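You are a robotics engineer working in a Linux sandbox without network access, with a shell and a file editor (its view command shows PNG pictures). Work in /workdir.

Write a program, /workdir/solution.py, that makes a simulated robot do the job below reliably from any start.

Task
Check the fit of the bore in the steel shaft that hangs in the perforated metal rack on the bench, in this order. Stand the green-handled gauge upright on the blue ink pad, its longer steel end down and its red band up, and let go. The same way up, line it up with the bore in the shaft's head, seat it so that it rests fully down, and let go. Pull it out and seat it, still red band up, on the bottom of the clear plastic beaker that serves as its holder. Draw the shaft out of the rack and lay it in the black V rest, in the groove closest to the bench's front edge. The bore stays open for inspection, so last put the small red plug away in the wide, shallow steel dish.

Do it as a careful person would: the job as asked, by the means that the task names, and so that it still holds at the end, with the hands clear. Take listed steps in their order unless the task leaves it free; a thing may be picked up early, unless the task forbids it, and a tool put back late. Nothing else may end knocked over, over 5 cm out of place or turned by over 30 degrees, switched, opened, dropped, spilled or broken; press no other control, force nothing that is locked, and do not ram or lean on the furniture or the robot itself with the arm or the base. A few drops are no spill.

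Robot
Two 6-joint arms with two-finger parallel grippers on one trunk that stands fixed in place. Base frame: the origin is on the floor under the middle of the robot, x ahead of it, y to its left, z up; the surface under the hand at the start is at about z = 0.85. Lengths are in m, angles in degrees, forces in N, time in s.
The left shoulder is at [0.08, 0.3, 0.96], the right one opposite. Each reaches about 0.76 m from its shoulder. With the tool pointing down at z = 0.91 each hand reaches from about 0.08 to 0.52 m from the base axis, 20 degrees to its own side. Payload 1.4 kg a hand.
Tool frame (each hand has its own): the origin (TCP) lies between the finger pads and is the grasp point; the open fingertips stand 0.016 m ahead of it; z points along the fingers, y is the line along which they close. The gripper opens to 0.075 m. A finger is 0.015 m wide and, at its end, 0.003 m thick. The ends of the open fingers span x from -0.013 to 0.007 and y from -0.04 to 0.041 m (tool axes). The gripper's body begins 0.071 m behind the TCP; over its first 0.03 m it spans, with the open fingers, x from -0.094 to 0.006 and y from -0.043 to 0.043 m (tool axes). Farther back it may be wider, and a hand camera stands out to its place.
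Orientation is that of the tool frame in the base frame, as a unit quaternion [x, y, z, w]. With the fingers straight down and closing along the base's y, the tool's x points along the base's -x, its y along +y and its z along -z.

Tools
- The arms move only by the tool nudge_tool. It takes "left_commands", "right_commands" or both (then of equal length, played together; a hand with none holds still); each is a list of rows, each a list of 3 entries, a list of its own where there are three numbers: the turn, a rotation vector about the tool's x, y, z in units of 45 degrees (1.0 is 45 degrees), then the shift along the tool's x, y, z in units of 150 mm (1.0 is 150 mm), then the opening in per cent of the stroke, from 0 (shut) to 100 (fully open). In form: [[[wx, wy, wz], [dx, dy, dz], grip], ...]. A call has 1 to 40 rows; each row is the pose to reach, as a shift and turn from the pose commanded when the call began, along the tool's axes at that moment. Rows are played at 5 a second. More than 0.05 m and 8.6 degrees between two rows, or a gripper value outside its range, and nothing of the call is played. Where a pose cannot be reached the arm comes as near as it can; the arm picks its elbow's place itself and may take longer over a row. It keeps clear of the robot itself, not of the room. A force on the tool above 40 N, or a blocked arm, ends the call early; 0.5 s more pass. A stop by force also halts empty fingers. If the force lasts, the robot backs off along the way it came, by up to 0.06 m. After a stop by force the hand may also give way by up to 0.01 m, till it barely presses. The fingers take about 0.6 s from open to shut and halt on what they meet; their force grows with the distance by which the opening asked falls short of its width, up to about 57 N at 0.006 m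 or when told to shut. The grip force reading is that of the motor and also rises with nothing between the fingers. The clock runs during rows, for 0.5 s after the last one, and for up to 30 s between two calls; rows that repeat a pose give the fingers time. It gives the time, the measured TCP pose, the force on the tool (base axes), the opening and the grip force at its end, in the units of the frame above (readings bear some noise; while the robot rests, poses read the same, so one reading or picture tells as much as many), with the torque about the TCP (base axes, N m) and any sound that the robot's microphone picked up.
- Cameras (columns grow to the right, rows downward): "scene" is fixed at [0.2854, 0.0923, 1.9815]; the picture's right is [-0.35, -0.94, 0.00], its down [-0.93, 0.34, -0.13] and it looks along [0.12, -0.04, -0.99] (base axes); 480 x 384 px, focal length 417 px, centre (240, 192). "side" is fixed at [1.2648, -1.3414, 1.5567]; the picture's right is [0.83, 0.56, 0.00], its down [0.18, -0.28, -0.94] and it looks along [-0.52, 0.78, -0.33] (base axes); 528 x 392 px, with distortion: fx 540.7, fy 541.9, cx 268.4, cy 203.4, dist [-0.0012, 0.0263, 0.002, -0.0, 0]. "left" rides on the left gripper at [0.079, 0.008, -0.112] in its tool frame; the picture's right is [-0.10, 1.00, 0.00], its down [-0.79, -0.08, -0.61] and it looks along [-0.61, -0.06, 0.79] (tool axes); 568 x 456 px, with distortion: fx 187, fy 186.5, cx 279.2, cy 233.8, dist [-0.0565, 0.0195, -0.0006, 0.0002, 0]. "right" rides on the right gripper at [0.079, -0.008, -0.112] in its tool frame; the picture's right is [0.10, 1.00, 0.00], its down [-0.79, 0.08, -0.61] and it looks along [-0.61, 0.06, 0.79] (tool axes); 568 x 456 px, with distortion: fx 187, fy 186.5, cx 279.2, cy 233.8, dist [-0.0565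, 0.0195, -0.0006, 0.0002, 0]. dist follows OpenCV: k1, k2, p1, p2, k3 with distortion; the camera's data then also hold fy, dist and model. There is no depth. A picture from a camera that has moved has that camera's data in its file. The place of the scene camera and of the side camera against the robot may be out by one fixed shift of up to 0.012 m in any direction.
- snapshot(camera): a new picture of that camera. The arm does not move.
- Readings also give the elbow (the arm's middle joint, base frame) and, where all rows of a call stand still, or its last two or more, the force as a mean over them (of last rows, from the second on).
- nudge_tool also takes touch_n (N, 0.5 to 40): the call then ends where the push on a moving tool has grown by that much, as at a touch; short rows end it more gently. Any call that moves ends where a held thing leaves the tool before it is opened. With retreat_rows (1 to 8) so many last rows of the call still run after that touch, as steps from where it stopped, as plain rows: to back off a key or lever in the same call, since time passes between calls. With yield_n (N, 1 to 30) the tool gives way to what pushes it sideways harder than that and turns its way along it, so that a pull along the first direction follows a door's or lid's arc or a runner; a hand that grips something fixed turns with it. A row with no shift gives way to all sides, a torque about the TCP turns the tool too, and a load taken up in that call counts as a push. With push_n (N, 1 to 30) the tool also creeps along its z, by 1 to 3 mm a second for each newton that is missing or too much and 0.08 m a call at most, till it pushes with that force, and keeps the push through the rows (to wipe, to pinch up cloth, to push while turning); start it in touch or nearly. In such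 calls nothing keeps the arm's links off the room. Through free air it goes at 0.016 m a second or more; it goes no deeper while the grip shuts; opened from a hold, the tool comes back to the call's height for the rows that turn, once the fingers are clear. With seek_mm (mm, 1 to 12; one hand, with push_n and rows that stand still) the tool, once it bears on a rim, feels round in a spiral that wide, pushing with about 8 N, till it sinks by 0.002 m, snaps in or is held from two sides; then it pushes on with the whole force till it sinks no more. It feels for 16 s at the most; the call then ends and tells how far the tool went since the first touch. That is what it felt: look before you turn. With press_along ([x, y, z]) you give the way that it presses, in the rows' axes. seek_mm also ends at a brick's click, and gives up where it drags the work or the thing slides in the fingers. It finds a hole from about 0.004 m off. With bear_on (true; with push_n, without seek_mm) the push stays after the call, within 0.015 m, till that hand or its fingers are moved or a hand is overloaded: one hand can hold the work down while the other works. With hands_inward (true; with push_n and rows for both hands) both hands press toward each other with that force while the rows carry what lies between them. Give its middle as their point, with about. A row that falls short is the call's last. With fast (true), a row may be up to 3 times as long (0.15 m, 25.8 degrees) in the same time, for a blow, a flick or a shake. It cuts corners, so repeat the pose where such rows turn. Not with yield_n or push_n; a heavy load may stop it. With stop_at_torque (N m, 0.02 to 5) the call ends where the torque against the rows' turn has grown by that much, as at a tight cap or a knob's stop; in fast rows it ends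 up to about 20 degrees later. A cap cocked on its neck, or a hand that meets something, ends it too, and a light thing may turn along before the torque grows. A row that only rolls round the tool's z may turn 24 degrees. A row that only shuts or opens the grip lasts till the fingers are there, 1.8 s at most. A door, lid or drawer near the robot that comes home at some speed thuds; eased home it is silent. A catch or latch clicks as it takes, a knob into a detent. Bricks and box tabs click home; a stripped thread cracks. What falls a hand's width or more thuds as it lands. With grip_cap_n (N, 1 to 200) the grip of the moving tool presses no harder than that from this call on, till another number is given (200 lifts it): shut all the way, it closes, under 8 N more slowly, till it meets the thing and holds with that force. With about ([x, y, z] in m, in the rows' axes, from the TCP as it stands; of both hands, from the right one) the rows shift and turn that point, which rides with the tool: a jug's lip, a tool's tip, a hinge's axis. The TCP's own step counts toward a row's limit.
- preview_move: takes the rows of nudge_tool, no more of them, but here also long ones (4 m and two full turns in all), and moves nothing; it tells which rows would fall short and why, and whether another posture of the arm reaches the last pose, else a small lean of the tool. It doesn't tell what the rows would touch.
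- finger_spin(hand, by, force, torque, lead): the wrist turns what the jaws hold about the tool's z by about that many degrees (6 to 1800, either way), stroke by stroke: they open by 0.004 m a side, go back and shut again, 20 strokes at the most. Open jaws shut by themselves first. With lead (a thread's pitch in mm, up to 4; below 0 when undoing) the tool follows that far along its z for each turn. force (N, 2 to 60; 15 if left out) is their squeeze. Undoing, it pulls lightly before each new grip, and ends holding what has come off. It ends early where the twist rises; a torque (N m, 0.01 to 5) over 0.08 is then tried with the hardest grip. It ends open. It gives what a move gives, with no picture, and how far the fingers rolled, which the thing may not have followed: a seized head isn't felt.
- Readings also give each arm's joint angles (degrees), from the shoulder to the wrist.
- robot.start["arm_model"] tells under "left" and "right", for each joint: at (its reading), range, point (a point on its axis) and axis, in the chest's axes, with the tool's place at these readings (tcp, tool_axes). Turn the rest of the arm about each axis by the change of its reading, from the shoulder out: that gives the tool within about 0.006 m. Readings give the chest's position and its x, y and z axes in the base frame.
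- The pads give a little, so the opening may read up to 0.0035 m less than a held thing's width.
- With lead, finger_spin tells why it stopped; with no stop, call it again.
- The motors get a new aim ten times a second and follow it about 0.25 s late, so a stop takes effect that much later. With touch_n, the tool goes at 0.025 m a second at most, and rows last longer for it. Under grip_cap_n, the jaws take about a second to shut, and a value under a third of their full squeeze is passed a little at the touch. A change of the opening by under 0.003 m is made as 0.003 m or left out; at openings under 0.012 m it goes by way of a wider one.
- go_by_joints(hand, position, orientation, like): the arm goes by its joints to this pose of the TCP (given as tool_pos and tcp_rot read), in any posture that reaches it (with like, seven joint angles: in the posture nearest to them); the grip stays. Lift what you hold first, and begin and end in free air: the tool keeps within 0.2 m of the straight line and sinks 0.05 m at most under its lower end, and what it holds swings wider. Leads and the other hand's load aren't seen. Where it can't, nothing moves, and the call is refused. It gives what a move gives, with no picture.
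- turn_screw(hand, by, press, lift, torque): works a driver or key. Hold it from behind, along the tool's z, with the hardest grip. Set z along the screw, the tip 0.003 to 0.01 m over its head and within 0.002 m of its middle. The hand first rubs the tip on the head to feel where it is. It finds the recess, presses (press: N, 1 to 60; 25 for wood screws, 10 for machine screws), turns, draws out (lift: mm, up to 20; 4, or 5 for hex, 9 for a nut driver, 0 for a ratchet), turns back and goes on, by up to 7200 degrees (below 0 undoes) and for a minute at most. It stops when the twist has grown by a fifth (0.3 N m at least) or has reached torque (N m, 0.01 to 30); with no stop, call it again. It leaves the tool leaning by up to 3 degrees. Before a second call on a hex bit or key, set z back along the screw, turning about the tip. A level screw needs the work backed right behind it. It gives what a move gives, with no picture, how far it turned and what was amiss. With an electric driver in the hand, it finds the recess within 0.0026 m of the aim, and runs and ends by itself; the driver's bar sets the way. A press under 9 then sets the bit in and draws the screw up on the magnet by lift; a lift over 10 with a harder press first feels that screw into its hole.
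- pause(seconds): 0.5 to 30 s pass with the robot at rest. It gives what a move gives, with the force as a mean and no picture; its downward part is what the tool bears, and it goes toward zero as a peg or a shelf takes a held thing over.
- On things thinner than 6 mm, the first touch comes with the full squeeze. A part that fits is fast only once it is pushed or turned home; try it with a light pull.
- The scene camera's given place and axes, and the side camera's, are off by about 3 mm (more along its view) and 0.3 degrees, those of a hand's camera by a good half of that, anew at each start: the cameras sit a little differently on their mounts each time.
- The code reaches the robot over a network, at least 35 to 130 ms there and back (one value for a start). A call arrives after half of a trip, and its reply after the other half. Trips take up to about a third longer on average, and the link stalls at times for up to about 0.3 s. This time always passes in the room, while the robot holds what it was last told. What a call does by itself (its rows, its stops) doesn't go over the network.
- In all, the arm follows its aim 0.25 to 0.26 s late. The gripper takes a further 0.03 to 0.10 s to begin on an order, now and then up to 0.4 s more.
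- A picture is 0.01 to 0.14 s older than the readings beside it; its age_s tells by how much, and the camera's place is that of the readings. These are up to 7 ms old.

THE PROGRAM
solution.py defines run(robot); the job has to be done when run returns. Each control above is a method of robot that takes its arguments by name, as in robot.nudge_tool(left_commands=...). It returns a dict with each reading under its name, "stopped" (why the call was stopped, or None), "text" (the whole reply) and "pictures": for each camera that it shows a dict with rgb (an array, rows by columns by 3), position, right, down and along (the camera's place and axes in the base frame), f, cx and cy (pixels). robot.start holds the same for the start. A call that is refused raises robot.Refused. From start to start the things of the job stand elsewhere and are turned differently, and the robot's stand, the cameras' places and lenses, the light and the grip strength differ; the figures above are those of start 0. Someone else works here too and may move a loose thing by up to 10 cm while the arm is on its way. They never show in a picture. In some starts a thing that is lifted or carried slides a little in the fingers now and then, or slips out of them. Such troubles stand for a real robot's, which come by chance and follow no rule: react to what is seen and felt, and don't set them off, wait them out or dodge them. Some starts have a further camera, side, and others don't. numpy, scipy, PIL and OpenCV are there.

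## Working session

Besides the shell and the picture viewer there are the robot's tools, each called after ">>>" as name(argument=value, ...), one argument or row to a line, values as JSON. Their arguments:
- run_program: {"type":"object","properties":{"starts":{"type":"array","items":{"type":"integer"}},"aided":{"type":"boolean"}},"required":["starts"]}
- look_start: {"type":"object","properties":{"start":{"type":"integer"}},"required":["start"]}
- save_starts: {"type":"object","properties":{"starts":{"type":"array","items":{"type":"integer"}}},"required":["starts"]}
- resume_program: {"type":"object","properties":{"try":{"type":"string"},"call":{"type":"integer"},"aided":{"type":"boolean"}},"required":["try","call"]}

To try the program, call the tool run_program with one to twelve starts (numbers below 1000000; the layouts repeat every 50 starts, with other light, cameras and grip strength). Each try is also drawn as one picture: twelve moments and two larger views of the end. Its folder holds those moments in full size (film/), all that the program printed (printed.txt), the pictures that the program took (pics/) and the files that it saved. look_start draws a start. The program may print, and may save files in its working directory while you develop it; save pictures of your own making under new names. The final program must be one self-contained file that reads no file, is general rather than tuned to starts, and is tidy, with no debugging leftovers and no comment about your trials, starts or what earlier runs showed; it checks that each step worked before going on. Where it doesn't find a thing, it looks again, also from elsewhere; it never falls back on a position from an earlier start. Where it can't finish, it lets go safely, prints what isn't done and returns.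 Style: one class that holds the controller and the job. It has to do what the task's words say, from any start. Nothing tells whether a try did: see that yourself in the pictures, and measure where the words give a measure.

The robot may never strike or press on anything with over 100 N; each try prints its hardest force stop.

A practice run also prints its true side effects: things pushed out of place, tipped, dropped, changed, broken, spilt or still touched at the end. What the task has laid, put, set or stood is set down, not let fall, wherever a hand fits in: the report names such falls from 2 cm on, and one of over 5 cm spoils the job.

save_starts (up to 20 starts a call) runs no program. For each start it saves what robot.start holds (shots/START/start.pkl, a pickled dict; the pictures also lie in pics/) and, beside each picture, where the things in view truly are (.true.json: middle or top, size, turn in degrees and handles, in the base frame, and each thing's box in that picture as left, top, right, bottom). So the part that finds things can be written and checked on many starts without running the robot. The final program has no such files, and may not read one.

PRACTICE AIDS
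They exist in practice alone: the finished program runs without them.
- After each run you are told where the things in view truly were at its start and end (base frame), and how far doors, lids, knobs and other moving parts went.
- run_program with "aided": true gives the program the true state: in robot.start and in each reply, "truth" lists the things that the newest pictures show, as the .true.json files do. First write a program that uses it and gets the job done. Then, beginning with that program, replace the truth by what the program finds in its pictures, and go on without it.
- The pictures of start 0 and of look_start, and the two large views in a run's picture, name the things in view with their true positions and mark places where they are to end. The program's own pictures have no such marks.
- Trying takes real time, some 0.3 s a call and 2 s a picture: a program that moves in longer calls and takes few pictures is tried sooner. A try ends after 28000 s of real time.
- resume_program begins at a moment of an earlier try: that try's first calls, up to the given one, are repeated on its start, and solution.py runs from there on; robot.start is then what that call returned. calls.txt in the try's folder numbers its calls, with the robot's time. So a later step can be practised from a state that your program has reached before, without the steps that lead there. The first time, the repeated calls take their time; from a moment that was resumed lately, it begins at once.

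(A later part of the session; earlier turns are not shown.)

```bash
cd /workdir; sed -n 1500,1975p solution.py
```

```text
            return rack_sites(self.things[name], place(self.arms[hand].foot))
        site = site_at(self.seats[name], self.things[name])
        return [site] + [Record(**{**vars(site), "spare": 0.018, "cost": 3.0})] * (name == "shaft")

    def air_sites(self, name, points):
        """Places over the bench where a thing can be held upright, clear of everything."""
        poses = shift(np.add(points, [self.edge, 0, -SHAPES[name][-1][1] / 2]))
        centres = carry(poses, balls_of(name, np.eye(4))[:, :3])
        room = distance_to(self.obstacles(ignore=[name]), centres).min(1)
        return [Record(kind="air", bearer=None, spare=0.04, path=pose[None],
                       cost=(0.07 / (pose[0, 3] - self.edge)) ** 2) for pose in poses[room > 0.045]]

    def plan(self, name, targets):
        """A cost and the stances that bring a thing to a target; four, if it changes hands.

        After setbacks, chance has a growing say in the grips, so that a failure isn't repeated.
        """
        grips, holder = grips_of(name), self.holder(name)
        grips.cost += 0.6 * self.setbacks * self.random.random(len(grips.cost))
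        if holder:
            grips = Record(**{key: np.concatenate([values, vars(grips)[key]])
                              for key, values in vars(self.present_grip(holder)).items()})
            takes = {hand: ({0: None}, np.where(grips.held & (hand == holder), 0, np.inf))
                     for hand in HANDS}
        else:
            takes = {hand: self.best_stances(hand, name, grips, self.sources(hand, name))
                     for hand in HANDS}
        puts = {hand: self.best_stances(hand, name, grips, targets) for hand in HANDS}
        plans = []
        for hand in HANDS:
            total = grips.cost + takes[hand][1] + puts[hand][1]
            if np.isfinite(total.min()):
                number = total.argmin()
                plans.append((total.min(), [takes[hand][0][number], puts[hand][0][number]]))
        for hand in HANDS if name != "plug" else ():
            costs = [grips.cost + takes[hand][1], grips.cost + puts[OTHER[hand]][1]]
            bound = min([cost for cost, _ in plans], default=np.inf) - HANDOVER_COST
            for cost, numbers, stances in self.handovers(hand, name, grips, costs, bound):
                plans.append((cost + HANDOVER_COST, [takes[hand][0][numbers[0]], *stances,
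                                                     puts[OTHER[hand]][0][numbers[1]]]))
        return min(plans, key=lambda plan: plan[0], default=(np.inf, None))

    def spot_for_beaker(self, site):
        """Where, close to its own place, the beaker leaves the best way to the shaft's site."""
        before, angles = dict(self.things), np.arange(0, 360, 30) * DEG
        here = place(before["beaker"])
        if self.beaker_home is None:
            self.beaker_home = here
        spots = self.beaker_home + carry(turn("z", angles), np.array([(BEAKER_SHIFT, 0, 0)]))[:, 0]
        room = distance_to(self.obstacles(ignore=["beaker", "gauge"])[1:], spots + [0, 0, 0.01])
        spots, costs = [here, *spots[(room > 0.042) & (spots[:, 0] > self.edge + 0.05)]], []
        for spot in spots:
            self.things.update({name: shift(spot - here) @ before[name]
                                for name in ("beaker", "gauge")})
            costs.append(self.least_cost("shaft", site) * (0.5 if spot is here else 1))
        self.things = before
        return spots[np.argmin(costs)]

    def plan_aside(self, name):
        """The same for a free spot of the bench, or for the pad that the thing came from."""
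        holder, solids = self.holder(name), self.obstacles(ignore=[name])[1:]
        source = self.arms[holder].load.source if holder else None
        plans = []
        for extra, posture in (0, POSTURES[name][-1]), (3, POSTURES[name][0]):
            x, y, yaw = combinations(*FREE_SPOTS, np.arange(1 if posture[2, 2] > 0.5 else 4))
            x += self.edge
            poses = resting(x, y, yaw * 90 * DEG, posture)
            points = carry(poses, balls_of(name, np.eye(4))[:, :3])
            room = np.minimum(distance_to(solids, points), points[..., 0] - self.edge).min(1)
            cost = extra + (np.hypot(x - 0.4, y) / 0.4) ** 2 + (0.05 / np.maximum(room, 0.01)) ** 2
            sites = [site_at("bench", poses[k], cost[k]) for k in np.argsort(cost)
                     if room[k] > 0.04][:80:10]
            plans.append(self.plan(name, sites + [source] * bool(source and source.kind == "pad")))
        return min(plans, key=lambda plan: plan[0])

    def handovers(self, giver, name, grips, costs, bound):
        """Ways to pass a thing to the other hand, given what each grip costs either hand."""
        hands = giver, OTHER[giver]
        if costs[0].min() + costs[1].min() >= bound:
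            return
        for site in self.air_sites(name, HANDOVER_POINTS):
            sides = [self.stances(hand, name, Record(**{**vars(grips), "cost": cost}), site, 1000)
                     for hand, cost in zip(hands, costs)]
            first, second = combinations(*(np.arange(len(side.cost)) for side in sides))
            numbers = sides[0].number[first], sides[1].number[second]
            spacing = np.abs(grips.height[numbers[0]] - grips.height[numbers[1]])
            total = (sides[0].cost[first] + sides[1].cost[second] + costs[0][numbers[0]]
                     + costs[1][numbers[1]] + (0.04 / (spacing + 1e-3)) ** 4)
            order = np.argsort(total)[:4000]
            for pairs in np.array_split(order[total[order] < bound], 10):
                (ours, sizes), (theirs, _) = (
                    self.balls(hand, side.joints[1, index[pairs]], side.gap[index[pairs]])
                    for hand, side, index in zip(hands, sides, (first, second)))
                room = (apart(ours, theirs, sizes) - sizes).min(-1)
                if (room > 0.012).any():
                    rated = np.where(room > 0.012, total[pairs] + (0.02 / room) ** 2, np.inf)
                    pair, bound = pairs[rated.argmin()], rated.min()
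                    yield bound, [number[pair] for number in numbers], [
                        stance_of(hand, site, grips, side, index[pair])
                        for hand, side, index in zip(hands, sides, (first, second))]
                    break

    # Handling things.

    def spun(self, stance):
        """The present grip, spun about the thing's axis to face as the stance does."""
        grip = self.arms[stance.hand].load.grip
        spin = np.arctan2(*stance.hold[1::-1, 1]) - np.arctan2(*grip[1::-1, 1])
        return turn("z", spin) @ grip

    def measure_load(self, hand, views):
        """Finds how a thing sits in the fingers, slid or turned, and tells whether it is seen.

        The hand's own camera hardly shows a turn about the line along which the fingers close,
        so in doubt the other hand looks along that line.
        """
        load, tool, other = self.arms[hand].load, self.tool(hand), OTHER[hand]
        name, abreast = load.name, other in [view.camera for view in views]
        slid = self.track(name, views, LEANED if abreast else SLID, tool)
        turned = self.track(name, views, TURNED, tool, 1.12 * slid)
        if not abreast and (turned or load.shaken or not slid):
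            guess = self.things[name]
            side = self.watch(other, place(middle_of(name, guess)), (15, 25, 40), tool[:3, 1])
            self.park(other)
            self.things[name] = guess
            turned = self.track(name, side, TURNED, tool)
            slid = self.track(name, views, SLID, tool)
        if slid or turned:
            load.grip, load.width = inverse(self.things[name]) @ tool, self.gap(hand)
        return bool(slid or turned)

    def check_load(self, hand):
        """Looks at a load again after a setback, or where the fingers feel that it has moved."""
        load = self.arms[hand].load
        if load.shaken or abs(self.gap(hand) - load.width) > 0.0012:
            self.measure_load(hand, [self.look(hand)])

    def slide(self, hand, way):
        """Takes a load out of its seat (way 1) or into it (-1), and tells how far short it ends.

        Each stride starts from where the tool has got to.  Where the load sticks, the push grows
        by some newtons; in a snug fit it is also rocked about its foot, wider and wider, and goes
        on at the lean that has set it free.
        """
        arm = self.arms[hand]
        poses, snug = arm.way_out.poses[::way], arm.way_out.kind == "bore"
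        poses = np.vstack([between(first, last, 40) for first, last in zip(poses, poses[1:])])
        marks = way * poses[:, 2, 3]
        done = farthest = way * self.tool(hand)[2, 3]
        foot = shift(place(inverse(arm.load.grip)))
        closing = np.array([0, 1, 0, 0, 0, 0])
        across = np.r_[np.cross(closing[:3], arm.load.grip[2, :3]), 0, 0, 0]
        lean, stuck, push = np.zeros(6), 0, 1.0 * snug
        while marks[-1] - done > 0.003 and stuck < (44 if snug else 5 + 2 * way):
            rock = snug * 0.18 * DEG * (stuck % 22) * (np.cos(stuck) * closing
                                                       + 0.6 * np.sin(stuck) * across)
            stride = min(np.searchsorted(marks, done + (0.004 if snug else 0.02)), len(poses) - 1)
            goal = poses[stride] @ foot @ twist(lean + rock) @ inverse(foot)
            arm.aim = self.read_joints(hand)
            self.move({hand: [within_range(self.joints_for(hand, goal))]},
                      {hand: WEIGHTS[arm.load.name][0] + way * push}, hops=True)
            done = way * self.tool(hand)[2, 3]
            if done > farthest + 0.002:
                lean, stuck, push = lean + rock, 0, max(0.6 * push, snug)
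            else:
                stuck, push = stuck + 1, min(push + (0.3 if snug else 0.9), 5.5)
            farthest = max(farthest, done)
        return marks[-1] - done

    def enter_bore(self, hand, grip):
        """Dips the gauge's end aslant into the bore, draws it against the wall and rights it."""
        arm, mouth = self.arms[hand], self.things["shaft"] @ lift(BORE_MOUTH[1][0])
        bearing = np.arctan2(*(place(arm.foot) - place(mouth))[1::-1])
        toward = shift(place(mouth)) @ turn("z", bearing)
        upright = inverse(toward) @ mouth @ grip
        corners = [toward @ shift([x, 0, z]) @ turn("y", lean * DEG) @ upright
                   for x, z, lean in BORE_ENTRY]
        self.glide(hand, corners[0])
        self.settle(hand, 0.001, 0.003)
        for first, last in zip(corners, corners[1:]):
            self.move({hand: self.joints_for(hand, between(first, last, 7))},
                      {hand: WEIGHTS["gauge"][0] - 1.2 * (last is not corners[1])})

    def let_go(self, hand, gap):
        """Opens the fingers and draws them back."""
        arm = self.arms[hand]
        arm.load = arm.way_out = None
        self.open_to(hand, min(gap, STROKE))
        back = self.pose_at(hand, arm.aim) @ lift(-BACK_OFF * np.linspace(1, 0, 5))
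        self.glide(hand, back[np.argmax(slack(self.joints_for(hand, back)) > 0)], 0.06)

    def grasp(self, name, stance):
        """Goes to a thing, looks at it again from there, and shuts the fingers on it."""
        hand, arm, kind = stance.hand, self.arms[stance.hand], stance.site.kind
        before, arm.opening = self.things[name], stance.gap
        spin = np.arctan2(*(inverse(before) @ stance.site.path[0])[1::-1, 0])
        hold = turn("z", spin) @ stance.hold
        self.travel(hand, before @ hold @ lift(-BACK_OFF))
        self.settle(hand)
        lying = abs(before[2, 2]) < 0.5
        spread = {"air": (1, 1, 0, 6, 6, 5), "beaker": (3, 3, 0, 5, 5, 1)}.get(
            kind, (0, 0, 4 * lying, 5, 5, 1))
        views = []
        for way in [(-0.02, 0.0)] + [(0.0,)] * (kind == "air"):
            views.append(self.look(hand))
            if not self.track(name, views, spread):
                raise Setback(f"the {name} isn't where it was")
            self.glide(hand, self.things[name] @ hold @ lift(way), 0.04)
            self.settle(hand, 0.002, 0.003, 2)
        self.open_to(hand, 0.0)
        if abs(self.gap(hand) - stance.width) > 0.006:
            raise Setback(f"the fingers missed the {name}")
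        pose = inverse(self.tool(hand)) @ self.things[name]
        pose[1, 3] = 0
        arm.load = Record(name=name, grip=inverse(pose), width=self.gap(hand), lean=stance.lean,
                          source=stance.site, shaken=False)
        arm.centre = pose @ lift(WEIGHTS[name][1])

    def take(self, name, stance):
        """Takes a thing up where it rests, and notes its way out."""
        hand, arm = stance.hand, self.arms[stance.hand]
        self.park(OTHER[hand])
        self.seats[name] = "unknown"
        self.grasp(name, stance)
        path = stance.site.path
        arm.way_out = Record(poses=path @ inverse(path[0]) @ self.tool(hand), kind=stance.site.kind)
        self.bear({hand: WEIGHTS[name][0]})

    def draw_out(self, hand):
        """Lifts a load out of its seat; one that sticks is let down again."""
        arm = self.arms[hand]
        name = arm.load.name
        if self.slide(hand, 1) > 0.008:
            self.slide(hand, -1)
            self.bear({hand: 0.0})
            self.let_go(hand, self.gap(hand) + 0.03)
            raise Setback(f"the {name} doesn't come free")
        arm.way_out = None
        self.bear({hand: WEIGHTS[name][0]}, 2)

    def hand_over(self, name, giving, taking):
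        """Passes a thing from one hand to the other."""
        giver, taker = giving.hand, taking.hand
        self.travel(giver, giving.site.path[0] @ self.spun(giving))
        self.settle(giver)
        self.things[name] = self.tool(giver) @ inverse(self.arms[giver].load.grip)
        self.grasp(name, taking)
        self.arms[taker].load.source = self.arms[giver].load.source
        shares = np.linspace(0, WEIGHTS[name][0], 19)
        bearable = self.strain(taker, self.arms[taker].aim, shares) < self.arms[taker].strain_limit
        self.bear({giver: 0.0, taker: shares[bearable].max(initial=0)})
        self.let_go(giver, giving.gap)
        self.park(giver)
        self.bear({taker: WEIGHTS[name][0]}, 2)

    def bore_views(self, hand, point):
        """Two pictures of a point over the shaft from different sides, each fixed on the shaft."""
        views = [self.look(hand)]
        for _ in range(2):
            across = np.cross(place(views[-1].pose) - point, [0, 0, 1])
            views += self.watch(OTHER[hand], point, (15, 25), across)
        self.park(OTHER[hand])
        views = [view for view in views if self.anchor(view, "shaft")]
        if len(views) < 2:
            raise Setback("the shaft's head isn't seen")
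        return views[-2:]

    def line_up(self, name, stance):
        """Brings a held thing over its seat, and in line with it by what the pictures show.

        A shaft that is only laid aside may swing in the fingers, as the bench will right it.
        """
        hand, kind, bearer = stance.hand, stance.site.kind, stance.site.bearer
        self.park(OTHER[hand])
        above = lift(np.array([0.02, 0.01, 0.0])) @ stance.site.path[-1] @ self.spun(stance)
        self.travel(hand, above[np.argmax(slack(self.joints_for(hand, above)) > 0)])
        for _ in range(0 if (name, kind) == ("shaft", "bench") else 3):
            self.settle(hand)
            if kind == "bore":
                views = self.bore_views(hand, place(stance.site.path[-1]))
            else:
                views = [self.look(hand), self.look("scene")]
            if bearer not in (None, "shaft"):
                self.confirm(bearer, views, (0, 0, 2 * (kind == "pad"), 4, 4, 0))
                stance.site = self.target(kind)
            if not self.measure_load(hand, views):
                raise Setback(f"the {name} isn't seen in the {hand} hand")
            self.arms[hand].load.shaken = False
            top, pose = stance.site.path[-1], self.things[name]
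            self.glide(hand, lift(0.004) @ top @ self.spun(stance))
            if (length((place(pose) - place(top))[:2]) < 0.008
                    and axis_of(pose) @ axis_of(top) > np.cos(4 * DEG)):
                break
        self.settle(hand, 0.001, 0.006)

    def set_down(self, name, stance):
        """Lowers a thing till its seat bears it, lets go, and looks whether it rests there."""
        hand, arm, kind = stance.hand, self.arms[stance.hand], stance.site.kind
        arm.way_out = Record(poses=stance.site.path @ self.spun(stance), kind=kind)
        if kind == "bore":
            self.enter_bore(hand, self.spun(stance))
        self.slide(hand, -1)
        self.bear({hand: -1.0})
        if self.tool(hand)[2, 3] > arm.way_out.poses[0, 2, 3] + 0.011:
            raise Setback(f"the {name} doesn't go down")
        self.bear({hand: 0.0})
        self.things[name], self.seats[name] = stance.site.path[0], kind
        self.done |= {kind} & {step[1] for step in self.steps_left()[:1]}
        self.let_go(hand, stance.gap)
        views = [self.look(hand), self.look("scene")]
        self.confirm(name, views, (0, 0, 0, 4, 4, 3))
        if self.seat_of(name) != kind:
            raise Setback(f"the {name} doesn't rest in its place")
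        self.things[name][2, 3] = stance.site.path[0][2, 3]

    def make_room(self, site):
        """Draws the beaker a little aside by the gauge in it, where it bars the shaft's way."""
        spot = self.spot_for_beaker(site)
        gauge, way = self.things["gauge"], spot - place(self.things["beaker"])
        if length(way) < 0.01:
            return
        path = shift([place(gauge), spot + 0.012 * way / length(way), spot])
        path[:, 2, 3] = gauge[2, 3] + np.array([0, 0.003, 0.003])
        way_aside = Record(kind="beaker", spare=SEATS["beaker"].spare, cost=0.0, path=path)
        grips = grips_of("gauge")
        found = [self.best_stances(hand, "gauge", grips, [way_aside]) for hand in HANDS]
        totals = np.array([grips.cost + costs for _, costs in found])
        if np.isinf(totals.min()):
            raise Setback("no grip serves to draw the beaker aside")
        side, number = np.unravel_index(totals.argmin(), totals.shape)
        stance = found[side][0][number]
        stance.site = site_at("beaker", gauge)
        self.done.discard("beaker")
        self.take("gauge", stance)
        self.glide(stance.hand, path[1:] @ self.spun(stance), 0.02)
        self.things["beaker"] = shift(spot)
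        self.confirm("beaker", [self.look(stance.hand), self.look("scene")], (0, 0, 0, 4, 4, 0))
        stance.site = self.target("beaker")
        self.set_down("gauge", stance)

    def advance(self, name, stances):
        """Does the next part of a plan."""
        if not stances:
            self.seats[name] = "unknown"
            raise Setback(f"no grip serves to move the {name}")
        if not self.holder(name):
            self.take(name, stances[0])
            self.draw_out(stances[0].hand)
        elif len(stances) == 4:
            self.hand_over(name, *stances[1:3])
        else:
            self.line_up(name, stances[1])
            self.set_down(name, stances[1])

    def bring(self, name, kind):
        """Brings a thing to a seat; where no grip serves both ends, it is put down on the way."""
        for thing in name, SEATS[kind].bearer:
            if thing in self.unseen:
                raise Setback(f"the {thing} isn't seen")
        if kind == "rest" and not self.holder(name) and self.least_cost(
                name, self.target(kind)) > CRAMPED_COST:
            self.make_room(self.target(kind))
        if self.seats[name] == "rack":
            self.note_scene()
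        for _ in range(7):
            if self.holder(name):
                self.check_load(self.holder(name))
            cost, stances = self.plan(name, [self.target(kind)])
            detour = DETOUR_COST + self.least_cost(name, self.target(kind))
            if cost > detour:
                further, aside = self.plan_aside(name)
                stances = aside if further + detour < cost else stances
            self.advance(name, stances)
            if self.seats[name] == kind:
                return
        raise Setback(f"the {name} doesn't get to its place")

    # The job.

    def recover(self):
        """Takes stock of what the hands hold, and gets both out of the cameras' way."""
        for hand in sorted(HANDS, key=lambda hand: self.arms[hand].weight):
            arm, other = self.arms[hand], self.arms[OTHER[hand]]
            if other.load and self.gap(OTHER[hand]) > EMPTY_GAP:
                arm.load = None
            elif arm.load and self.gap(hand) < EMPTY_GAP:
                self.things[arm.load.name], arm.load = arm.load.source.path[0], None
        for hand, arm in self.arms.items():
            arm.weight = min(WEIGHTS[arm.load.name][0], arm.weight) if arm.load else 0.0
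            self.adopt_pose(hand)
        for hand, arm in self.arms.items():
            room = self.clearance(hand, arm.aim, self.gap(hand), self.obstacles(), other="laden")
            if not arm.load and (room < 0.02 or arm.opening == 0):
                self.let_go(hand, max(self.gap(hand) + 0.02, arm.opening))
        for hand in sorted(HANDS, key=lambda hand: bool(self.arms[hand].load)):
            arm = self.arms[hand]
            if not arm.load:
                self.park(hand)
                continue
            arm.load.shaken = True
            self.bear({hand: WEIGHTS[arm.load.name][0]}, 3)
            if arm.way_out is not None:
                self.draw_out(hand)
            stance = self.cheapest(hand, self.air_sites(
                arm.load.name, np.multiply(WAITING_POINTS, [1, HANDS[hand], 1])))
            if stance:
                self.travel(hand, stance.site.path[0] @ self.spun(stance))

    def steps_left(self):
        return [step for step in STEPS if step[1] not in self.done]

    def work(self):
        """Does the steps in their order, and looks the bench over before, after and in trouble."""
        for attempt in range(ROUNDS):
            try:
                if attempt == 0:
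                    self.wake()
                self.recover()
                self.survey()
                if not self.steps_left() and not self.unseen & set(HOLDS):
                    print("All steps are done.")
                    return
                for name, kind, _ in self.steps_left():
                    self.bring(name, kind)
            except self.troubles as trouble:
                print(f"Setback: {trouble}.")
                self.setbacks += 1
        self.give_up()

    def carry_aside(self, hand):
        """Takes a load, just as it is held, over the freest spot of the bench."""
        arm = self.arms[hand]
        centres, radii = self.balls(hand, arm.aim, self.gap(hand), arm.load)
        x, y, yaw = combinations(*FREE_SPOTS, np.arange(0, 360, 20) * DEG)
        pose = self.pose_at(hand, arm.aim)
        pose[:3, 3] = 0, 0, pose[2, 3] - (centres[:, 2] - radii).min()
        poses = resting(self.edge + x + 0.03, y, yaw, pose)
        poses = poses[slack(self.joints_for(hand, [poses, lift(0.04) @ poses])).min(0) > 0]
        room = self.clearance(hand, self.joints_for(hand, poses), STROKE, self.obstacles()[1:],
                              arm.load)
        self.travel(hand, lift(0.04) @ poses[room.argmax()])

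    def lower(self, hand):
        """Lowers a load straight down till something bears it, and lets go."""
        arm, tool = self.arms[hand], self.tool(hand)
        arm.way_out = Record(poses=lift([BENCH - tool[2, 3], 0]) @ tool, kind="bench")
        self.slide(hand, -1)
        self.bear({hand: 0.0})
        self.things[arm.load.name] = self.tool(hand) @ inverse(arm.load.grip)
        self.let_go(hand, STROKE)

    def give_up(self):
        """Sets down what the hands hold, in ever simpler ways, and tells what isn't done."""
        for attempt in range(5):
            try:
                if attempt < 4:
                    self.recover()
                for name in filter(self.holder, HOLDS):
                    while self.holder(name) and attempt < 2:
                        self.advance(name, self.plan_aside(name)[1])
                    if self.holder(name) and attempt < 4:
                        self.carry_aside(self.holder(name))
                    if self.holder(name):
                        self.lower(self.holder(name))
                    self.recover()
                break
            except self.troubles as trouble:
                print(f"Setback: {trouble}.")
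        for _, _, words in self.steps_left():
            print(f"Not done: {words}.")
        for name in self.unseen & set(HOLDS):
            print(f"Not seen at the end: the {name}.")


def run(robot):
    BoreCheck(robot).work()
```

```bash
cd /workdir; ls runs | grep 063; for s in 136 139 141; do echo == $s; cat runs/063_start$s/printed.txt; done; cd dev; ls; cat cmap.py; cat mont.py; cat ed.py; cat build.py
```

```text
063_start134
063_start135
063_start136
063_start137
063_start138
063_start139
063_start141
063_start142
063_start143
063_start144
063_start145
063_start146
== 136
Setback: the gauge isn't where it was.
Setback: the gauge doesn't go down.
All steps are done.
== 139
Setback: the gauge isn't where it was.
Setback: the gauge isn't seen in the left hand.
Setback: the dish isn't where it should be.
All steps are done.
== 141
Setback: the dish isn't where it should be.
All steps are done.
__pycache__
build.py
cam.py
chk.py
cmap.py
crop.py
dbg.py
depth.py
depth2.py
drive_109.py
drive_at.py
drive_full.py
drive_giveup.py
drive_last.py
drive_peek.py
drive_peek2.py
drive_shaft.py
drops
e1.py
e2.py
e3.py
e4.py
ed.py
final_041.py
final_049.py
final_053.py
final_061.py
final_063.py
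fit.py
job.py
kin.py
letgo.py
lg
lib.py
ls_
m1.py
meas.py
mont.py
ov.py
rackfit.py
sheet.py
show.py
sum_plan.py
t_111.py
t_123.py
t_25.py
t_28.py
t_47.py
t_blk.py
t_blk2.py
t_bore.py
t_bore2.py
t_bore3.py
t_bore4.py
t_bore5.py
t_bv.py
t_depth.py
t_dim.py
t_dish.py
t_fall.py
t_fallen.py
t_far.py
t_find.py
t_g.py
t_gap.py
t_gd.py
t_ho.py
t_k.py
t_lag.py
t_legs.py
t_lid.py
t_lie.py
t_loc.py
t_loc2.py
t_loc3.py
t_loc4.py
t_loc5.py
t_loc6.py
t_loc7.py
t_loc8.py
t_loc9.py
t_ml.py
t_ml2.py
t_ml3.py
t_ml4.py
t_ml5.py
t_ml6.py
t_ml7.py
t_mouth.py
t_nov.py
t_pad.py
t_plan.py
t_prof.py
t_prof2.py
t_prof3.py
t_r109.py
t_rack.py
t_rest.py
t_route.py
t_scene.py
t_sh.py
t_sh2.py
t_sh3.py
t_sh4.py
t_short.py
t_slid.py
t_sv.py
t_sv2.py
t_tmp.py
t_watch.py
table.py
tshow.py
zs
import sys,glob,os
d='/workdir/runs/'+sys.argv[1]
C=[l.split() for l in open(d+'/calls.txt') if l.strip()]
F=sorted(f for f in glob.glob(d+'/pics/*.png') if not os.path.basename(f).startswith('000'))
P=dict(zip([int(c[0]) for c in C if c[3]=='snapshot'],F))
a,b=map(int,sys.argv[2:4])
print(' '.join('%s@%s:%s'%(c[0],c[1].split('.')[0],os.path.basename(P[int(c[0])])[:5] if int(c[0]) in P else c[3][0]) for c in C if a<=int(c[0])<=b))
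import cv2,numpy as np,sys
def mont(ims,cols,scale=1):
    ims=[cv2.resize(i,None,fx=scale,fy=scale,interpolation=cv2.INTER_CUBIC) if scale!=1 else i for i in ims]
    h=max(i.shape[0] for i in ims); w=max(i.shape[1] for i in ims)
    rows=(len(ims)+cols-1)//cols
    out=np.zeros((rows*h,cols*w,3),np.uint8)
    for k,i in enumerate(ims):
        out[k//cols*h:k//cols*h+i.shape[0],k%cols*w:k%cols*w+i.shape[1]]=i
    return out
if __name__=='__main__':
    out,cols,scale=sys.argv[1],int(sys.argv[2]),float(sys.argv[3])
    cv2.imwrite(out,mont([cv2.imread(f) for f in sys.argv[4:]],cols,scale))
def sub(p,a,b):
    import glob
    p=glob.glob('/workdir/src/%s_*.py'%p)[0] if len(p)==1 else p
    s=open(p).read(); assert s.count(a)==1,(p,a,s.count(a)); open(p,'w').write(s.replace(a,b))
import glob,sys
def build():
    s=''.join(open(f).read() for f in sorted(glob.glob('/workdir/src/[a-z]_*.py')))
    open('/workdir/dev/job.py','w').write(s); return s
if __name__=='__main__':
    s=build()
    if 'final' in sys.argv:
        open('/workdir/solution.py','w').write(s+'\n\ndef run(robot):\n    BoreCheck(robot).work()\n')
```

```bash
cd /workdir; ls runs/063_start141; tail -40 runs/063_start141/calls.txt | cut -c1-150; ls runs/063_start141/pics | grep png | tail -30
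```

```text
calls.txt
film
film.png
pics
printed.txt
solution.py
301 490.6 s nudge_tool
302 490.7 s snapshot
303 498.9 s nudge_tool
304 500.6 s nudge_tool
305 500.7 s snapshot
306 500.8 s snapshot
307 501.9 s nudge_tool
308 502.7 s go_by_joints
309 503.5 s go_by_joints
310 504.3 s go_by_joints
311 505.9 s nudge_tool
312 507.5 s nudge_tool
313 508.9 s nudge_tool
314 510.9 s nudge_tool
315 511.0 s snapshot
316 511.1 s snapshot
317 512.0 s go_by_joints
318 512.8 s go_by_joints
319 516.4 s nudge_tool
320 516.5 s snapshot
321 520.7 s nudge_tool
322 521.5 s nudge_tool
323 521.5 s snapshot
324 525.6 s nudge_tool
325 526.4 s nudge_tool
326 526.5 s snapshot
327 531.0 s nudge_tool
328 531.7 s nudge_tool
329 531.8 s snapshot
330 538.1 s nudge_tool
331 542.3 s nudge_tool
332 543.1 s nudge_tool
333 543.2 s snapshot
334 547.5 s nudge_tool
335 548.3 s nudge_tool
336 548.4 s snapshot
337 552.9 s nudge_tool
338 553.7 s nudge_tool
339 553.8 s snapshot
340 559.7 s nudge_tool
267_right.png
268_scene.png
280_right.png
281_scene.png
285_left.png
296_left.png
297_scene.png
300_right.png
305_scene.png
308_right.png
311_right.png
314_right.png
319_right.png
323_right.png
325_left.png
329_right.png
332_left.png
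333_scene.png
336_right.png
339_left.png
340_scene.png
349_left.png
350_scene.png
354_scene.png
357_left.png
360_left.png
363_left.png
367_right.png
371_right.png
374_right.png
```

```bash
cd /workdir/dev; python cmap.py 063_start141 225 340; cat t_dish.py; echo ----; cat lib.py | head -80; echo ---; cat drive_last.py; echo ---; cat dbg.py
```

```text
225@352:g 226@353:g 227@354:g 228@354:g 229@355:g 230@356:g 231@357:g 232@358:g 233@358:g 234@359:g 235@360:g 236@360:267_r 237@360:268_s 238@362:g 239@362:g 240@363:g 241@364:g 242@365:g 243@366:g 244@366:g 245@368:n 246@370:n 247@371:n 248@373:n 249@373:280_r 250@373:281_s 251@381:n 252@386:n 253@386:n 254@387:285_l 255@389:n 256@390:n 257@391:n 258@393:n 259@394:g 260@395:g 261@395:g 262@396:n 263@401:n 264@401:296_l 265@401:297_s 266@407:n 267@408:n 268@408:300_r 269@413:n 270@414:g 271@415:g 272@416:n 273@416:305_s 274@420:n 275@421:n 276@421:308_r 277@425:n 278@426:n 279@426:311_r 280@430:n 281@431:n 282@431:314_r 283@437:n 284@445:n 285@445:n 286@445:319_r 287@450:n 288@456:n 289@457:n 290@457:323_r 291@463:n 292@463:325_l 293@470:n 294@470:n 295@470:329_r 296@477:n 297@480:n 298@481:332_l 299@481:333_s 300@489:n 301@490:n 302@490:336_r 303@498:n 304@500:n 305@500:339_l 306@500:340_s 307@501:n 308@502:g 309@503:g 310@504:g 311@505:n 312@507:n 313@508:n 314@510:n 315@511:349_l 316@511:350_s 317@512:g 318@512:g 319@516:n 320@516:354_s 321@520:n 322@521:n 323@521:357_l 324@525:n 325@526:n 326@526:360_l 327@531:n 328@531:n 329@531:363_l 330@538:n 331@542:n 332@543:n 333@543:367_r 334@547:n 335@548:n 336@548:371_r 337@552:n 338@553:n 339@553:374_r 340@559:n
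from t_plan import *
rng=np.random.default_rng(1); R=[]
def src(J,spare):
    g=grips_of('plug'); s=site_at('bench',J.things['plug']); s.spare=spare
    return min((J.best_stances(h,'plug',g,[s])[1]+g.cost+J.best_stances(h,'plug',g,[J.target('dish')])[1]).min() for h in HANDS)
for s in range(50):
    J=world(s); J.things['gauge']=J.target('beaker').path[0]; J.things['shaft']=J.target('rest').path[0]; J.now='plug'
    base=dict(J.things); n=0
    for k in range(60):
        J.things=dict(base); who=rng.choice(['dish','plug']); a=rng.uniform(0,2*np.pi); r=rng.uniform(0.04,0.1)
        J.things[who]=shift([r*np.cos(a),r*np.sin(a),0])@base[who]
        if s==11 and k==0: who='dish'; J.things=dict(base); J.things['dish']=shift([0.481,0.112,0.85])
        p=place(J.things[who]); rad={'dish':0.0725,'plug':0.017}[who]
        room=distance_to(J.obstacles([who])[1:],p+[0,0,0.01])-rad
        if room<0.008 or p[0]<J.edge+rad: continue
        n+=1
        pl=place(J.things['plug']); d=distance_to(J.obstacles(['plug'])[1:],pl+[0,0,0.01])-0.017
        if d<0.04:
            c=[src(J,x) for x in (0.034,0.018,0.012)]; R.append(c)
            if c[0]>8: print(s,who,mm(d),np.round(c,1),flush=True)
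        else: R.append([0,0,0])
        if n==6: break
R=np.array(R); print(len(R),np.isinf(R).sum(0),(R>30).sum(0))
----
import numpy as np, pickle, time
from scipy.spatial.transform import Rotation as Rot
np.set_printoptions(precision=4,suppress=True,linewidth=170)
def rotv(v): return Rot.from_rotvec(np.asarray(v,float)).as_matrix()
def logr(R): return Rot.from_matrix(R).as_rotvec()
def Rz(a): return rotv([0,0,np.radians(a)])
def Ry(a): return rotv([0,np.radians(a),0])
def Rx(a): return rotv([np.radians(a),0,0])
def ori(yaw,pitch,roll=0): return Rz(yaw)@Ry(90+pitch)@Rz(roll)
SIDE={'left':1,'right':-1}
L1=0.264;L2=np.hypot(0.06,0.245);A2=np.arctan2(0.06,0.245)
def ik(hand,p,R):
    w=np.asarray(p)-R@[0.044,0,0.1663]-[0.06,0.3*SIDE[hand],0.96]
    q1=np.arctan2(w[1],w[0])
    a,b,c=Rot.from_matrix(rotv([0,0,-q1])@R).as_euler('YXZ')
    if a<-1: a+=2*np.pi
    r=np.hypot(w[0],w[1])-0.02-0.074*np.sin(a); z=w[2]-0.074*np.cos(a)
    d=np.hypot(r,z)
    ce=np.clip((d*d-L1*L1-L2*L2)/(2*L1*L2),-1,1); e=np.arccos(ce)
    q2=np.arctan2(r,z)-np.arctan2(L2*np.sin(e),L1+L2*np.cos(e)); q3=e+A2; q4=a-q2-q3
    s=-SIDE[hand]
    return np.degrees([s*q1,q2,q3,q4,np.pi/2+s*b,s*c]),L1+L2-d
class Dev:
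    def __init__(s,robot):
        s.r=robot; s.last=robot.start; s.log=[]; s.grip={'left':100,'right':100}; s.n=0; s.cmd={h:s.pose(h) for h in SIDE}
    def pose(s,h): return np.array(s.last[h+'_tool_pos']),Rot.from_quat(s.last[h+'_tcp_rot']).as_matrix()
    def call(s,name,**k):
        t=time.time(); o=getattr(s.r,name)(**k)
        if 'left_tool_pos' in o: s.last=o
        s.dt=time.time()-t
        return o
    def show(s,h,tag=''):
        o=s.last; print(tag,'t',o['time'],h,o[h+'_tool_pos'],'q',o[h+'_joint angles'],'F',o[h+'_ft_force'],'T',o[h+'_ft_torque'],'gap',o[h+'_finger_gap'],o[h+'_finger_force'],o['stopped'],'real %.1f'%s.dt)
    def move(s,h,p,R=None,grip=None,step=0.025,astep=6,hold=0,tag='',**k):
        p0,R0=s.cmd[h]
        if R is None: R=R0
        if grip is not None: s.grip[h]=grip
        assert ok(h,p,R,1),ik(h,p,R)
        d=R0.T@(np.asarray(p)-p0); w=np.degrees(logr(R0.T@R))
        n=int(max(1,np.ceil(np.linalg.norm(d)/step),np.ceil(np.linalg.norm(w)/astep)))
        n=min(n,40-hold)
        rows=[[(w*(i+1)/n/45).tolist(),(d*(i+1)/n/0.15).tolist(),s.grip[h]] for i in range(n)]
        rows+=[rows[-1]]*hold
        o=s.call('nudge_tool',**{h+'_commands':rows},**k)
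        p1,R1=s.pose(h); s.cmd[h]=(np.array(p,float),R)
        s.show(h,tag); q,m=ik(h,p,R); print('    err mm',((p1-p)*1000).round(1),'deg',np.degrees(logr(R1@R.T)).round(2),'dq',(np.array(s.last[h+'_joint angles'])[[0,1,3,4,5,6]]-q).round(2),[v for k,v in o.items() if 'reach' in k])
        return o
    def goto(s,h,p,R,tag=''):
        o=s.call('go_by_joints',hand=h,position=list(map(float,p)),orientation=Rot.from_matrix(R).as_quat().tolist())
        p1,R1=s.pose(h); s.cmd[h]=(np.array(p,float),R)
        s.show(h,tag); q,m=ik(h,p,R); print('    err mm',((p1-p)*1000).round(1),'deg',np.degrees(logr(R1@R.T)).round(2),'dq',(np.array(s.last[h+'_joint angles'])[[0,1,3,4,5,6]]-q).round(2),[v for k,v in o.items() if 'reach' in k])
        return o
    def snap(s,cam,tag=''):
        o=s.call('snapshot',camera=cam)
        rec=dict(tag=tag,cam=cam,pic=dict(o['pictures'][cam]),read={k:v for k,v in s.last.items() if k not in('pictures','truth')},truth=o.get('truth'))
        rec['pic']['rgb']=np.array(rec['pic']['rgb'])
        pickle.dump(rec,open('snap_%03d_%s_%s.pkl'%(s.n,cam,tag),'wb')); s.n+=1
        return o
LO=np.array([-148,-88,2,-88,2,-118.]);HI=np.array([173,118,175,88,178,118.])
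def ok(h,p,R,m=3):
    q,s=ik(h,p,R); return s>0.002 and (q>LO+m).all() and (q<HI-m).all()
def fk(hand,q,full=False):
    s=-SIDE[hand]; q=np.radians(q)
    R1=rotv([0,0,s*q[0]]); b=np.array([0.06,0.3*SIDE[hand],0.96]); p2=b+R1@[0.02,0,0]
    R2=R1@rotv([0,q[1],0]); p3=p2+R2@[0,0,L1]
    R3=R2@rotv([0,q[2],0]); p4=p3+R3@[-0.06,0,0.245]
    R4=R3@rotv([0,q[3],0]); p5=p4+R4@[0,0,0.074]
    R5=R4@rotv([s*(q[4]-np.pi/2),0,0]); R6=R5@rotv([0,0,s*q[5]])
    p=p5+R6@[0.044,0,0.1663]
    if full: return p,R6,np.array([b,p2,p3,p4,p5,p5]),np.array([[0,0,s],R1[:,1],R1[:,1],R1[:,1],s*R4[:,0],s*R5[:,2]])
    return p,R6
def jmove(D,h,q1,rate=5.0):
    p0,R0=D.cmd[h]; q0,_=ik(h,p0,R0)
    n=int(np.ceil(max(np.abs(q1-q0).max()/2.5,1)))
    while True:
        P=[fk(h,q0+(q1-q0)*(i+1)/n) for i in range(n)]
        A=[(p0,R0)]+P
        if n<=1: break
        m=max(max(np.linalg.norm(a[0]-b[0])/0.03,np.degrees(np.linalg.norm(logr(a[1].T@b[1])))/7) for a,b in zip(A,A[1:]))
        if m<=1: break
---
import sys,os; sys.path.insert(0,'/workdir/dev')
from dbg import *
import traceback
def run(robot):
    job.ROUNDS=6
    J=Dbg(robot)
    try: J.work()
    except Exception: print(traceback.format_exc())
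    print('END real %.0f'%(time.time()-J.t0))
---
import sys,time,pickle
sys.path.insert(0,'/workdir/dev')
import job
from job import *
from cam import truth
np.set_printoptions(precision=4,suppress=True,linewidth=200)
def mm(v): return (np.asarray(v)*1e3).round(1)
def dg(v): return (np.asarray(v)/DEG).round(2)
class Dbg(BoreCheck):
    def __init__(s,robot,log=True):
        if log: sys.stdout=open('log.txt','w',buffering=1)
        s.n=0; s.T={}; s.t0=time.time(); s.ncall=0; s.data=[]; s.verbose=True
        if 'truth' in robot.start: s.T.update(truth(robot.start['truth']))
        super().__init__(robot)
    def call(s,control,commands,**k):
        t=time.time(); s.ncall+=1
        try: o=super().call(control,commands,**k)
        except (Setback,s.robot.Refused) as e:
            if not isinstance(e,Setback): s.ncall-=1
            print('   #%d !!'%s.ncall,control,e); raise
        if o.get('truth'): s.T.update(truth(o['truth']))
        if s.verbose:
            s.data.append((s.ncall,control,{h:(solve_joints(inverse(a.foot)@a.command),s.read_joints(h),s.readings[h+'_ft_force'],s.readings[h+'_ft_torque'],a.aim,a.weight,a.load and a.load.name,place(a.centre)) for h,a in s.arms.items()}))
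            if s.ncall%10==0: pickle.dump(s.data,open('data.pkl','wb'))
        if control!='snapshot' and s.verbose:
            for h in HANDS:
                if h+'_commands' in k or k.get('hand')==h:
                    a=s.arms[h]; q=s.read_joints(h)
                    print('   #%d t%.1f %s n%d'%(s.ncall,o['time'],h[0],len(k.get(h+'_commands',[]))),'at',mm(place(s.tool(h))),'miss',mm(place(links(q)[-1])-place(links(a.aim)[-1])),'dq',dg(q-a.aim).round(1),'gap %.1f w%.1f'%(1e3*s.gap(h),a.weight),s.held(h))
        return o
    def held(s,h):
        l=s.arms[h].load; t=l and s.T.get(TN[l.name])
        return '' if not t else 'T%s/%s'%(mm(t['c']+s.bore0).astype(int),t.get('tilt'))
    def mark(s,what,args):
        d={k:v for k,v in vars(s).items() if k not in('robot','readings','data','troubles')}
        pickle.dump((d,what,args),open('s%03d_%s.pkl'%(s.ncall,what),'wb'))
    def restore(s,run,n,what):
        import glob
        d,what,args=pickle.load(open(glob.glob('/workdir/runs/%s/s%03d_%s.pkl'%(run,n,what))[0],'rb')); vars(s).update(d); return args
    def look(s,camera):
        v=super().look(camera); s.keep(v); return v
    def keep(s,v):
        v.n=s.n; d=dict(vars(v)); d['fields']={}; d['T']=dict(s.T); d['holes']=s.holes; d['things']=pickle.loads(pickle.dumps(s.things)); d['read']={k:x for k,x in s.readings.items() if k not in('pictures','truth','text')}
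        d['tools']={h:s.tool(h) for h in HANDS}; d['loads']={h:s.arms[h].load for h in HANDS}
        pickle.dump(d,open('v%03d_%s.pkl'%(s.n,v.camera),'wb')); print('   #%d look'%s.ncall,s.n,v.camera); s.n+=1
    def sight(s,v):
        p0=v.pose; ok=super().sight(v); e=s.arms[v.camera].error
        d=untwist(inverse(p0)@v.pose); r=untwist(inverse(s.camera_pose(v,e))@v.pose)
        print('   sight',ok,'change',dg(d[:3]),mm(d[3:]),'resid',dg(r[:3]),mm(r[3:]),'err',dg(e[:6]),mm(e[6:9]),dg(e[9:12]),mm(e[12:]))
        if ok:
            f='v%03d_%s.pkl'%(v.n,v.camera); x=pickle.load(open(f,'rb')); x['pose0']=x['pose']; x['pose']=v.pose; pickle.dump(x,open(f,'wb'))
        return ok
    def rel(s,name):
        t=s.T.get(TN[name]); 
        if t is None or 'bore0' not in vars(s): return ''
        p=s.things[name]; c=place(p@lift(MID.get(name,0))); e=c-t['c']-s.bore0
        if name in('pad','beaker','dish','rest'): e[2]=0
        return 'err %s tilt %.1f true %s'%(mm(e),np.arccos(np.clip(p[2,2],-1,1))/DEG,t.get('tilt'))
    def track(s,name,views,spread,pivot=None,least=0):
        p0=s.things[name]; ok=super().track(name,views,spread,pivot,least)
        if least and not ok: print('   no better %.2f'%LAST[1]); return ok
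        d=untwist(inverse(p0)@s.things[name]); p=s.things[name]
        print(' track',name,[v.n for v in views],bool(ok),'q %.2f'%LAST[1],'moved',mm(place(p)-place(p0)),dg(d[:2]),s.rel(name))
        pickle.dump((name,[v.n for v in views],p0,LAST[0],dict(s.things)),open('t%03d_%s.pkl'%(views[-1].n if views else 999,name),'wb')); return ok
    def locate(s,name,views):
        if 'bore0' not in vars(s) and 'bore' in s.T: s.bore0=np.r_[(s.holes[2]-s.T['bore']['c'])[:2],0]
        t=time.time(); QS.clear(); p,ok=super().locate(name,views); old=dict(s.things)
        if p is not None: s.things[name]=p; print(' locate',name,ok,mm(place(p)).round(),s.rel(name),s.seat_of(name),'q',np.sort(QS)[::-1][:4].round(2),'n',len(QS),'%.0fs'%(time.time()-t))
        s.things=old; return p,ok
    def plan(s,name,target):
        t=time.time(); c,P=super().plan(name,target); print('PLAN',name,target[0].kind if target else '-','c%.1f'%c,' | '.join(desc(s,x) for x in P if x) if P else None,'%.1fs'%(time.time()-t)); return c,P
for m in ['bring','grasp','take','hand_over','line_up','set_down','draw_out','look_closer','recover','survey','make_room']:
    def wrap(m):
        def f(s,*a,**k):
            if m in('bring','take','hand_over','line_up','set_down','recover'): s.mark(m,a)
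            print('  >',m,*[x for x in a if isinstance(x,(str,dict))]); return getattr(BoreCheck,m)(s,*a,**k)
        return f
    setattr(Dbg,m,wrap(m))
TN={'gauge':'green plug gauge','plug':'red bore plug','pad':'ink pad_top','beaker':'plastic beaker','dish':'steel parts dish','rest':'black V rest front groove_top','shaft':'steel shaft'}
MID={'gauge':0.0685,'shaft':0.09,'plug':0.017}
QS=[]; LAST=[None,0]; _fit=job.fit
def _lfit(*a,**k):
    r=_fit(*a,**k); LAST[:]=r; QS.append(r[1]); return r
job.fit=_lfit
def desc(J,st):
    p=st.site.path[0]@st.hold; q=J.joints_for(st.hand,p); pitch=np.arcsin(-p[2,2])
    return '%s:%s g%3.0f l%4.0f p%3.0f q5%4.0f q6%4.0f'%(st.hand[0],st.site.kind,1e3*st.hold[2,3],st.lean/DEG,pitch/DEG,q[4]/DEG,q[5]/DEG)
def loadview(f): return Record(**pickle.load(open(f,'rb')))
```

```bash
cd /workdir/dev; P=../runs/063_start141/pics; python mont.py ../v/a.png 3 1 $P/305_scene.png $P/336_right.png $P/339_left.png $P/340_scene.png $P/349_left.png $P/354_scene.png
```

```text
(no output)
```

View /workdir/v/a.png

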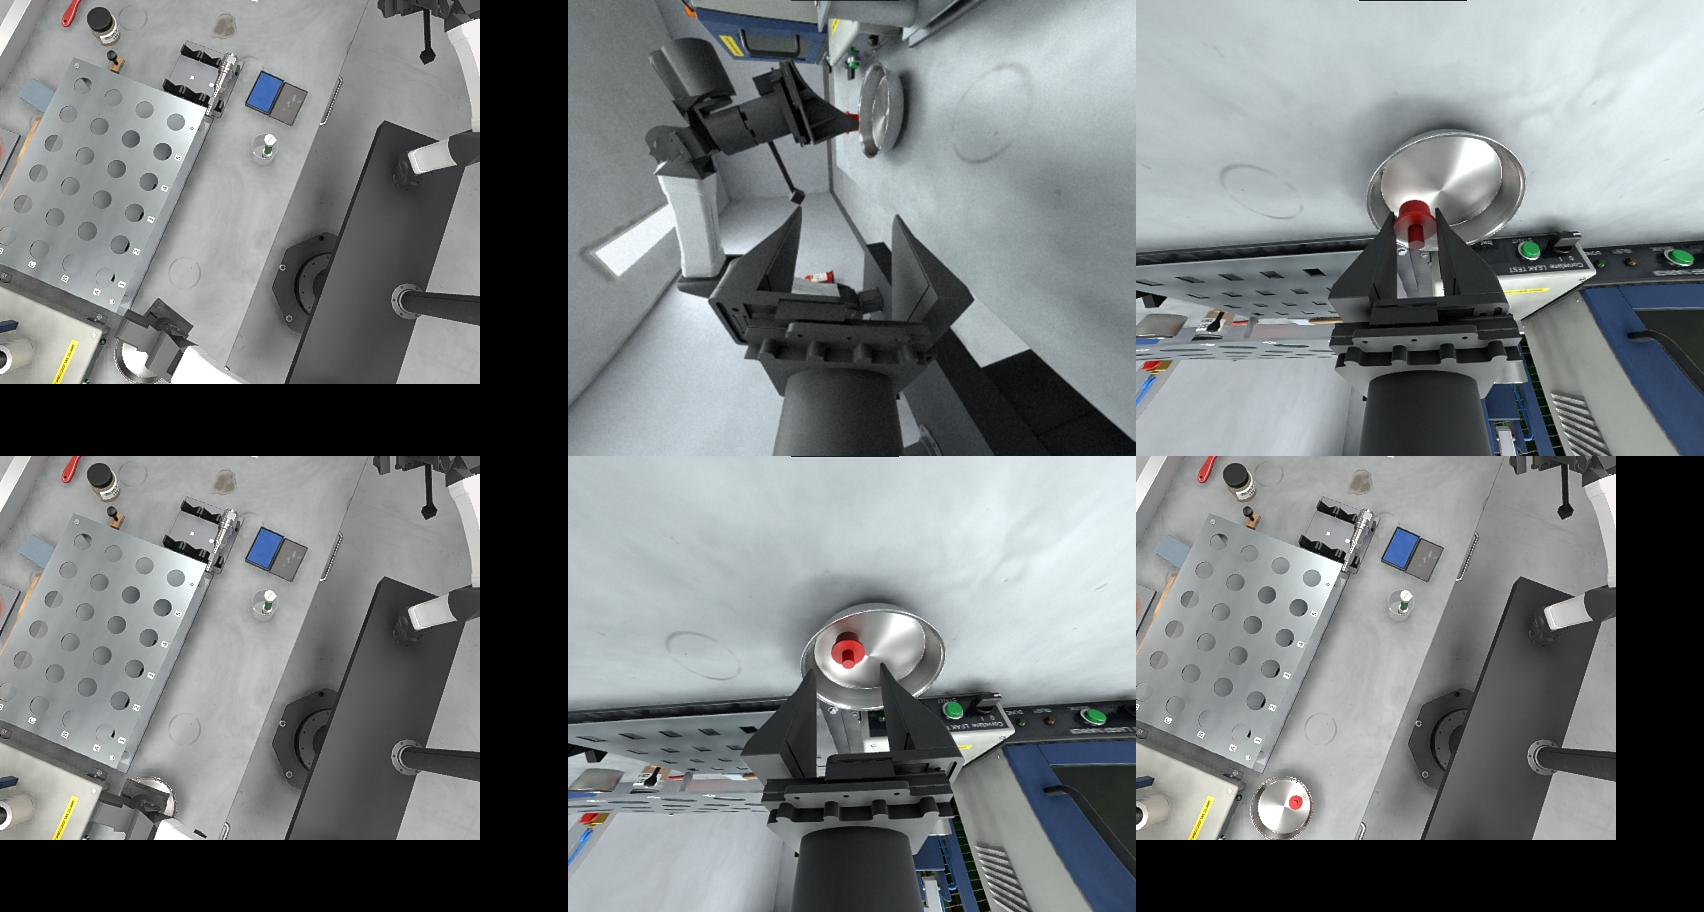

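```bash
cd /workdir/dev; P=../runs/063_start139/pics; Q=../runs/063_start136/pics; python mont.py ../v/a.png 3 1 $P/136_left.png $P/140_right.png $P/143_right.png $Q/119_right.png $Q/122_left.png $Q/126_left.png; python cmap.py 063_start139 100 150; python cmap.py 063_start136 90 200
```

```text
100@216:123_l 101@219:n 102@219:125_l 103@220:n 104@222:n 105@223:n 106@225:n 107@227:n 108@232:n 109@233:n 110@237:n 111@238:n 112@238:136_l 113@246:n 114@247:n 115@247:140_r 116@255:n 117@256:n 118@256:143_r 119@262:n 120@264:g 121@265:g 122@266:n 123@272:n 124@272:150_s 125@277:n 126@278:n 127@278:153_r 128@282:n 129@282:n 130@282:156_r 131@287:n 132@288:n 133@288:160_r 134@294:n 135@295:162_l 136@303:n 137@303:165_l 138@312:n 139@313:n 140@313:168_r 141@321:n 142@322:n 143@322:172_r 144@328:n 145@330:n 146@332:n 147@334:n 148@336:n 149@338:n 150@340:n
90@210:g 91@211:g 92@212:n 93@219:n 94@220:g 95@221:g 96@221:119_r 97@228:n 98@229:n 99@229:122_l 100@238:n 101@239:n 102@239:126_l 103@244:n 104@246:n 105@246:g 106@247:g 107@250:n 108@250:g 109@251:g 110@252:g 111@253:g 112@253:g 113@254:g 114@255:g 115@256:g 116@256:g 117@258:n 118@260:n 119@262:n 120@263:g 121@264:g 122@265:g 123@265:g 124@266:g 125@267:g 126@268:g 127@268:g 128@269:g 129@270:g 130@271:g 131@272:g 132@272:g 133@273:g 134@274:g 135@275:g 136@276:g 137@276:g 138@277:g 139@278:g 140@279:g 141@280:g 142@280:g 143@281:g 144@282:g 145@283:g 146@284:g 147@284:g 148@285:g 149@286:g 150@287:g 151@287:g 152@288:g 153@289:g 154@290:g 155@291:g 156@291:g 157@292:g 158@293:g 159@294:g 160@295:g 161@295:g 162@296:g 163@297:g 164@299:n 165@299:g 166@300:g 167@301:g 168@302:g 169@302:g 170@303:g 171@304:g 172@305:g 173@306:g 174@313:n 175@313:204_s 176@317:n 177@318:n 178@318:207_l 179@322:n 180@323:n 181@323:210_l 182@327:n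 183@328:n 184@328:213_l 185@332:n 186@333:n 187@333:217_l 188@338:n 189@339:219_r 190@349:n 191@349:221_r 192@357:n 193@358:n 194@358:225_l 195@367:n 196@368:n 197@369:n 198@369:229_l 199@374:n 200@377:n
```

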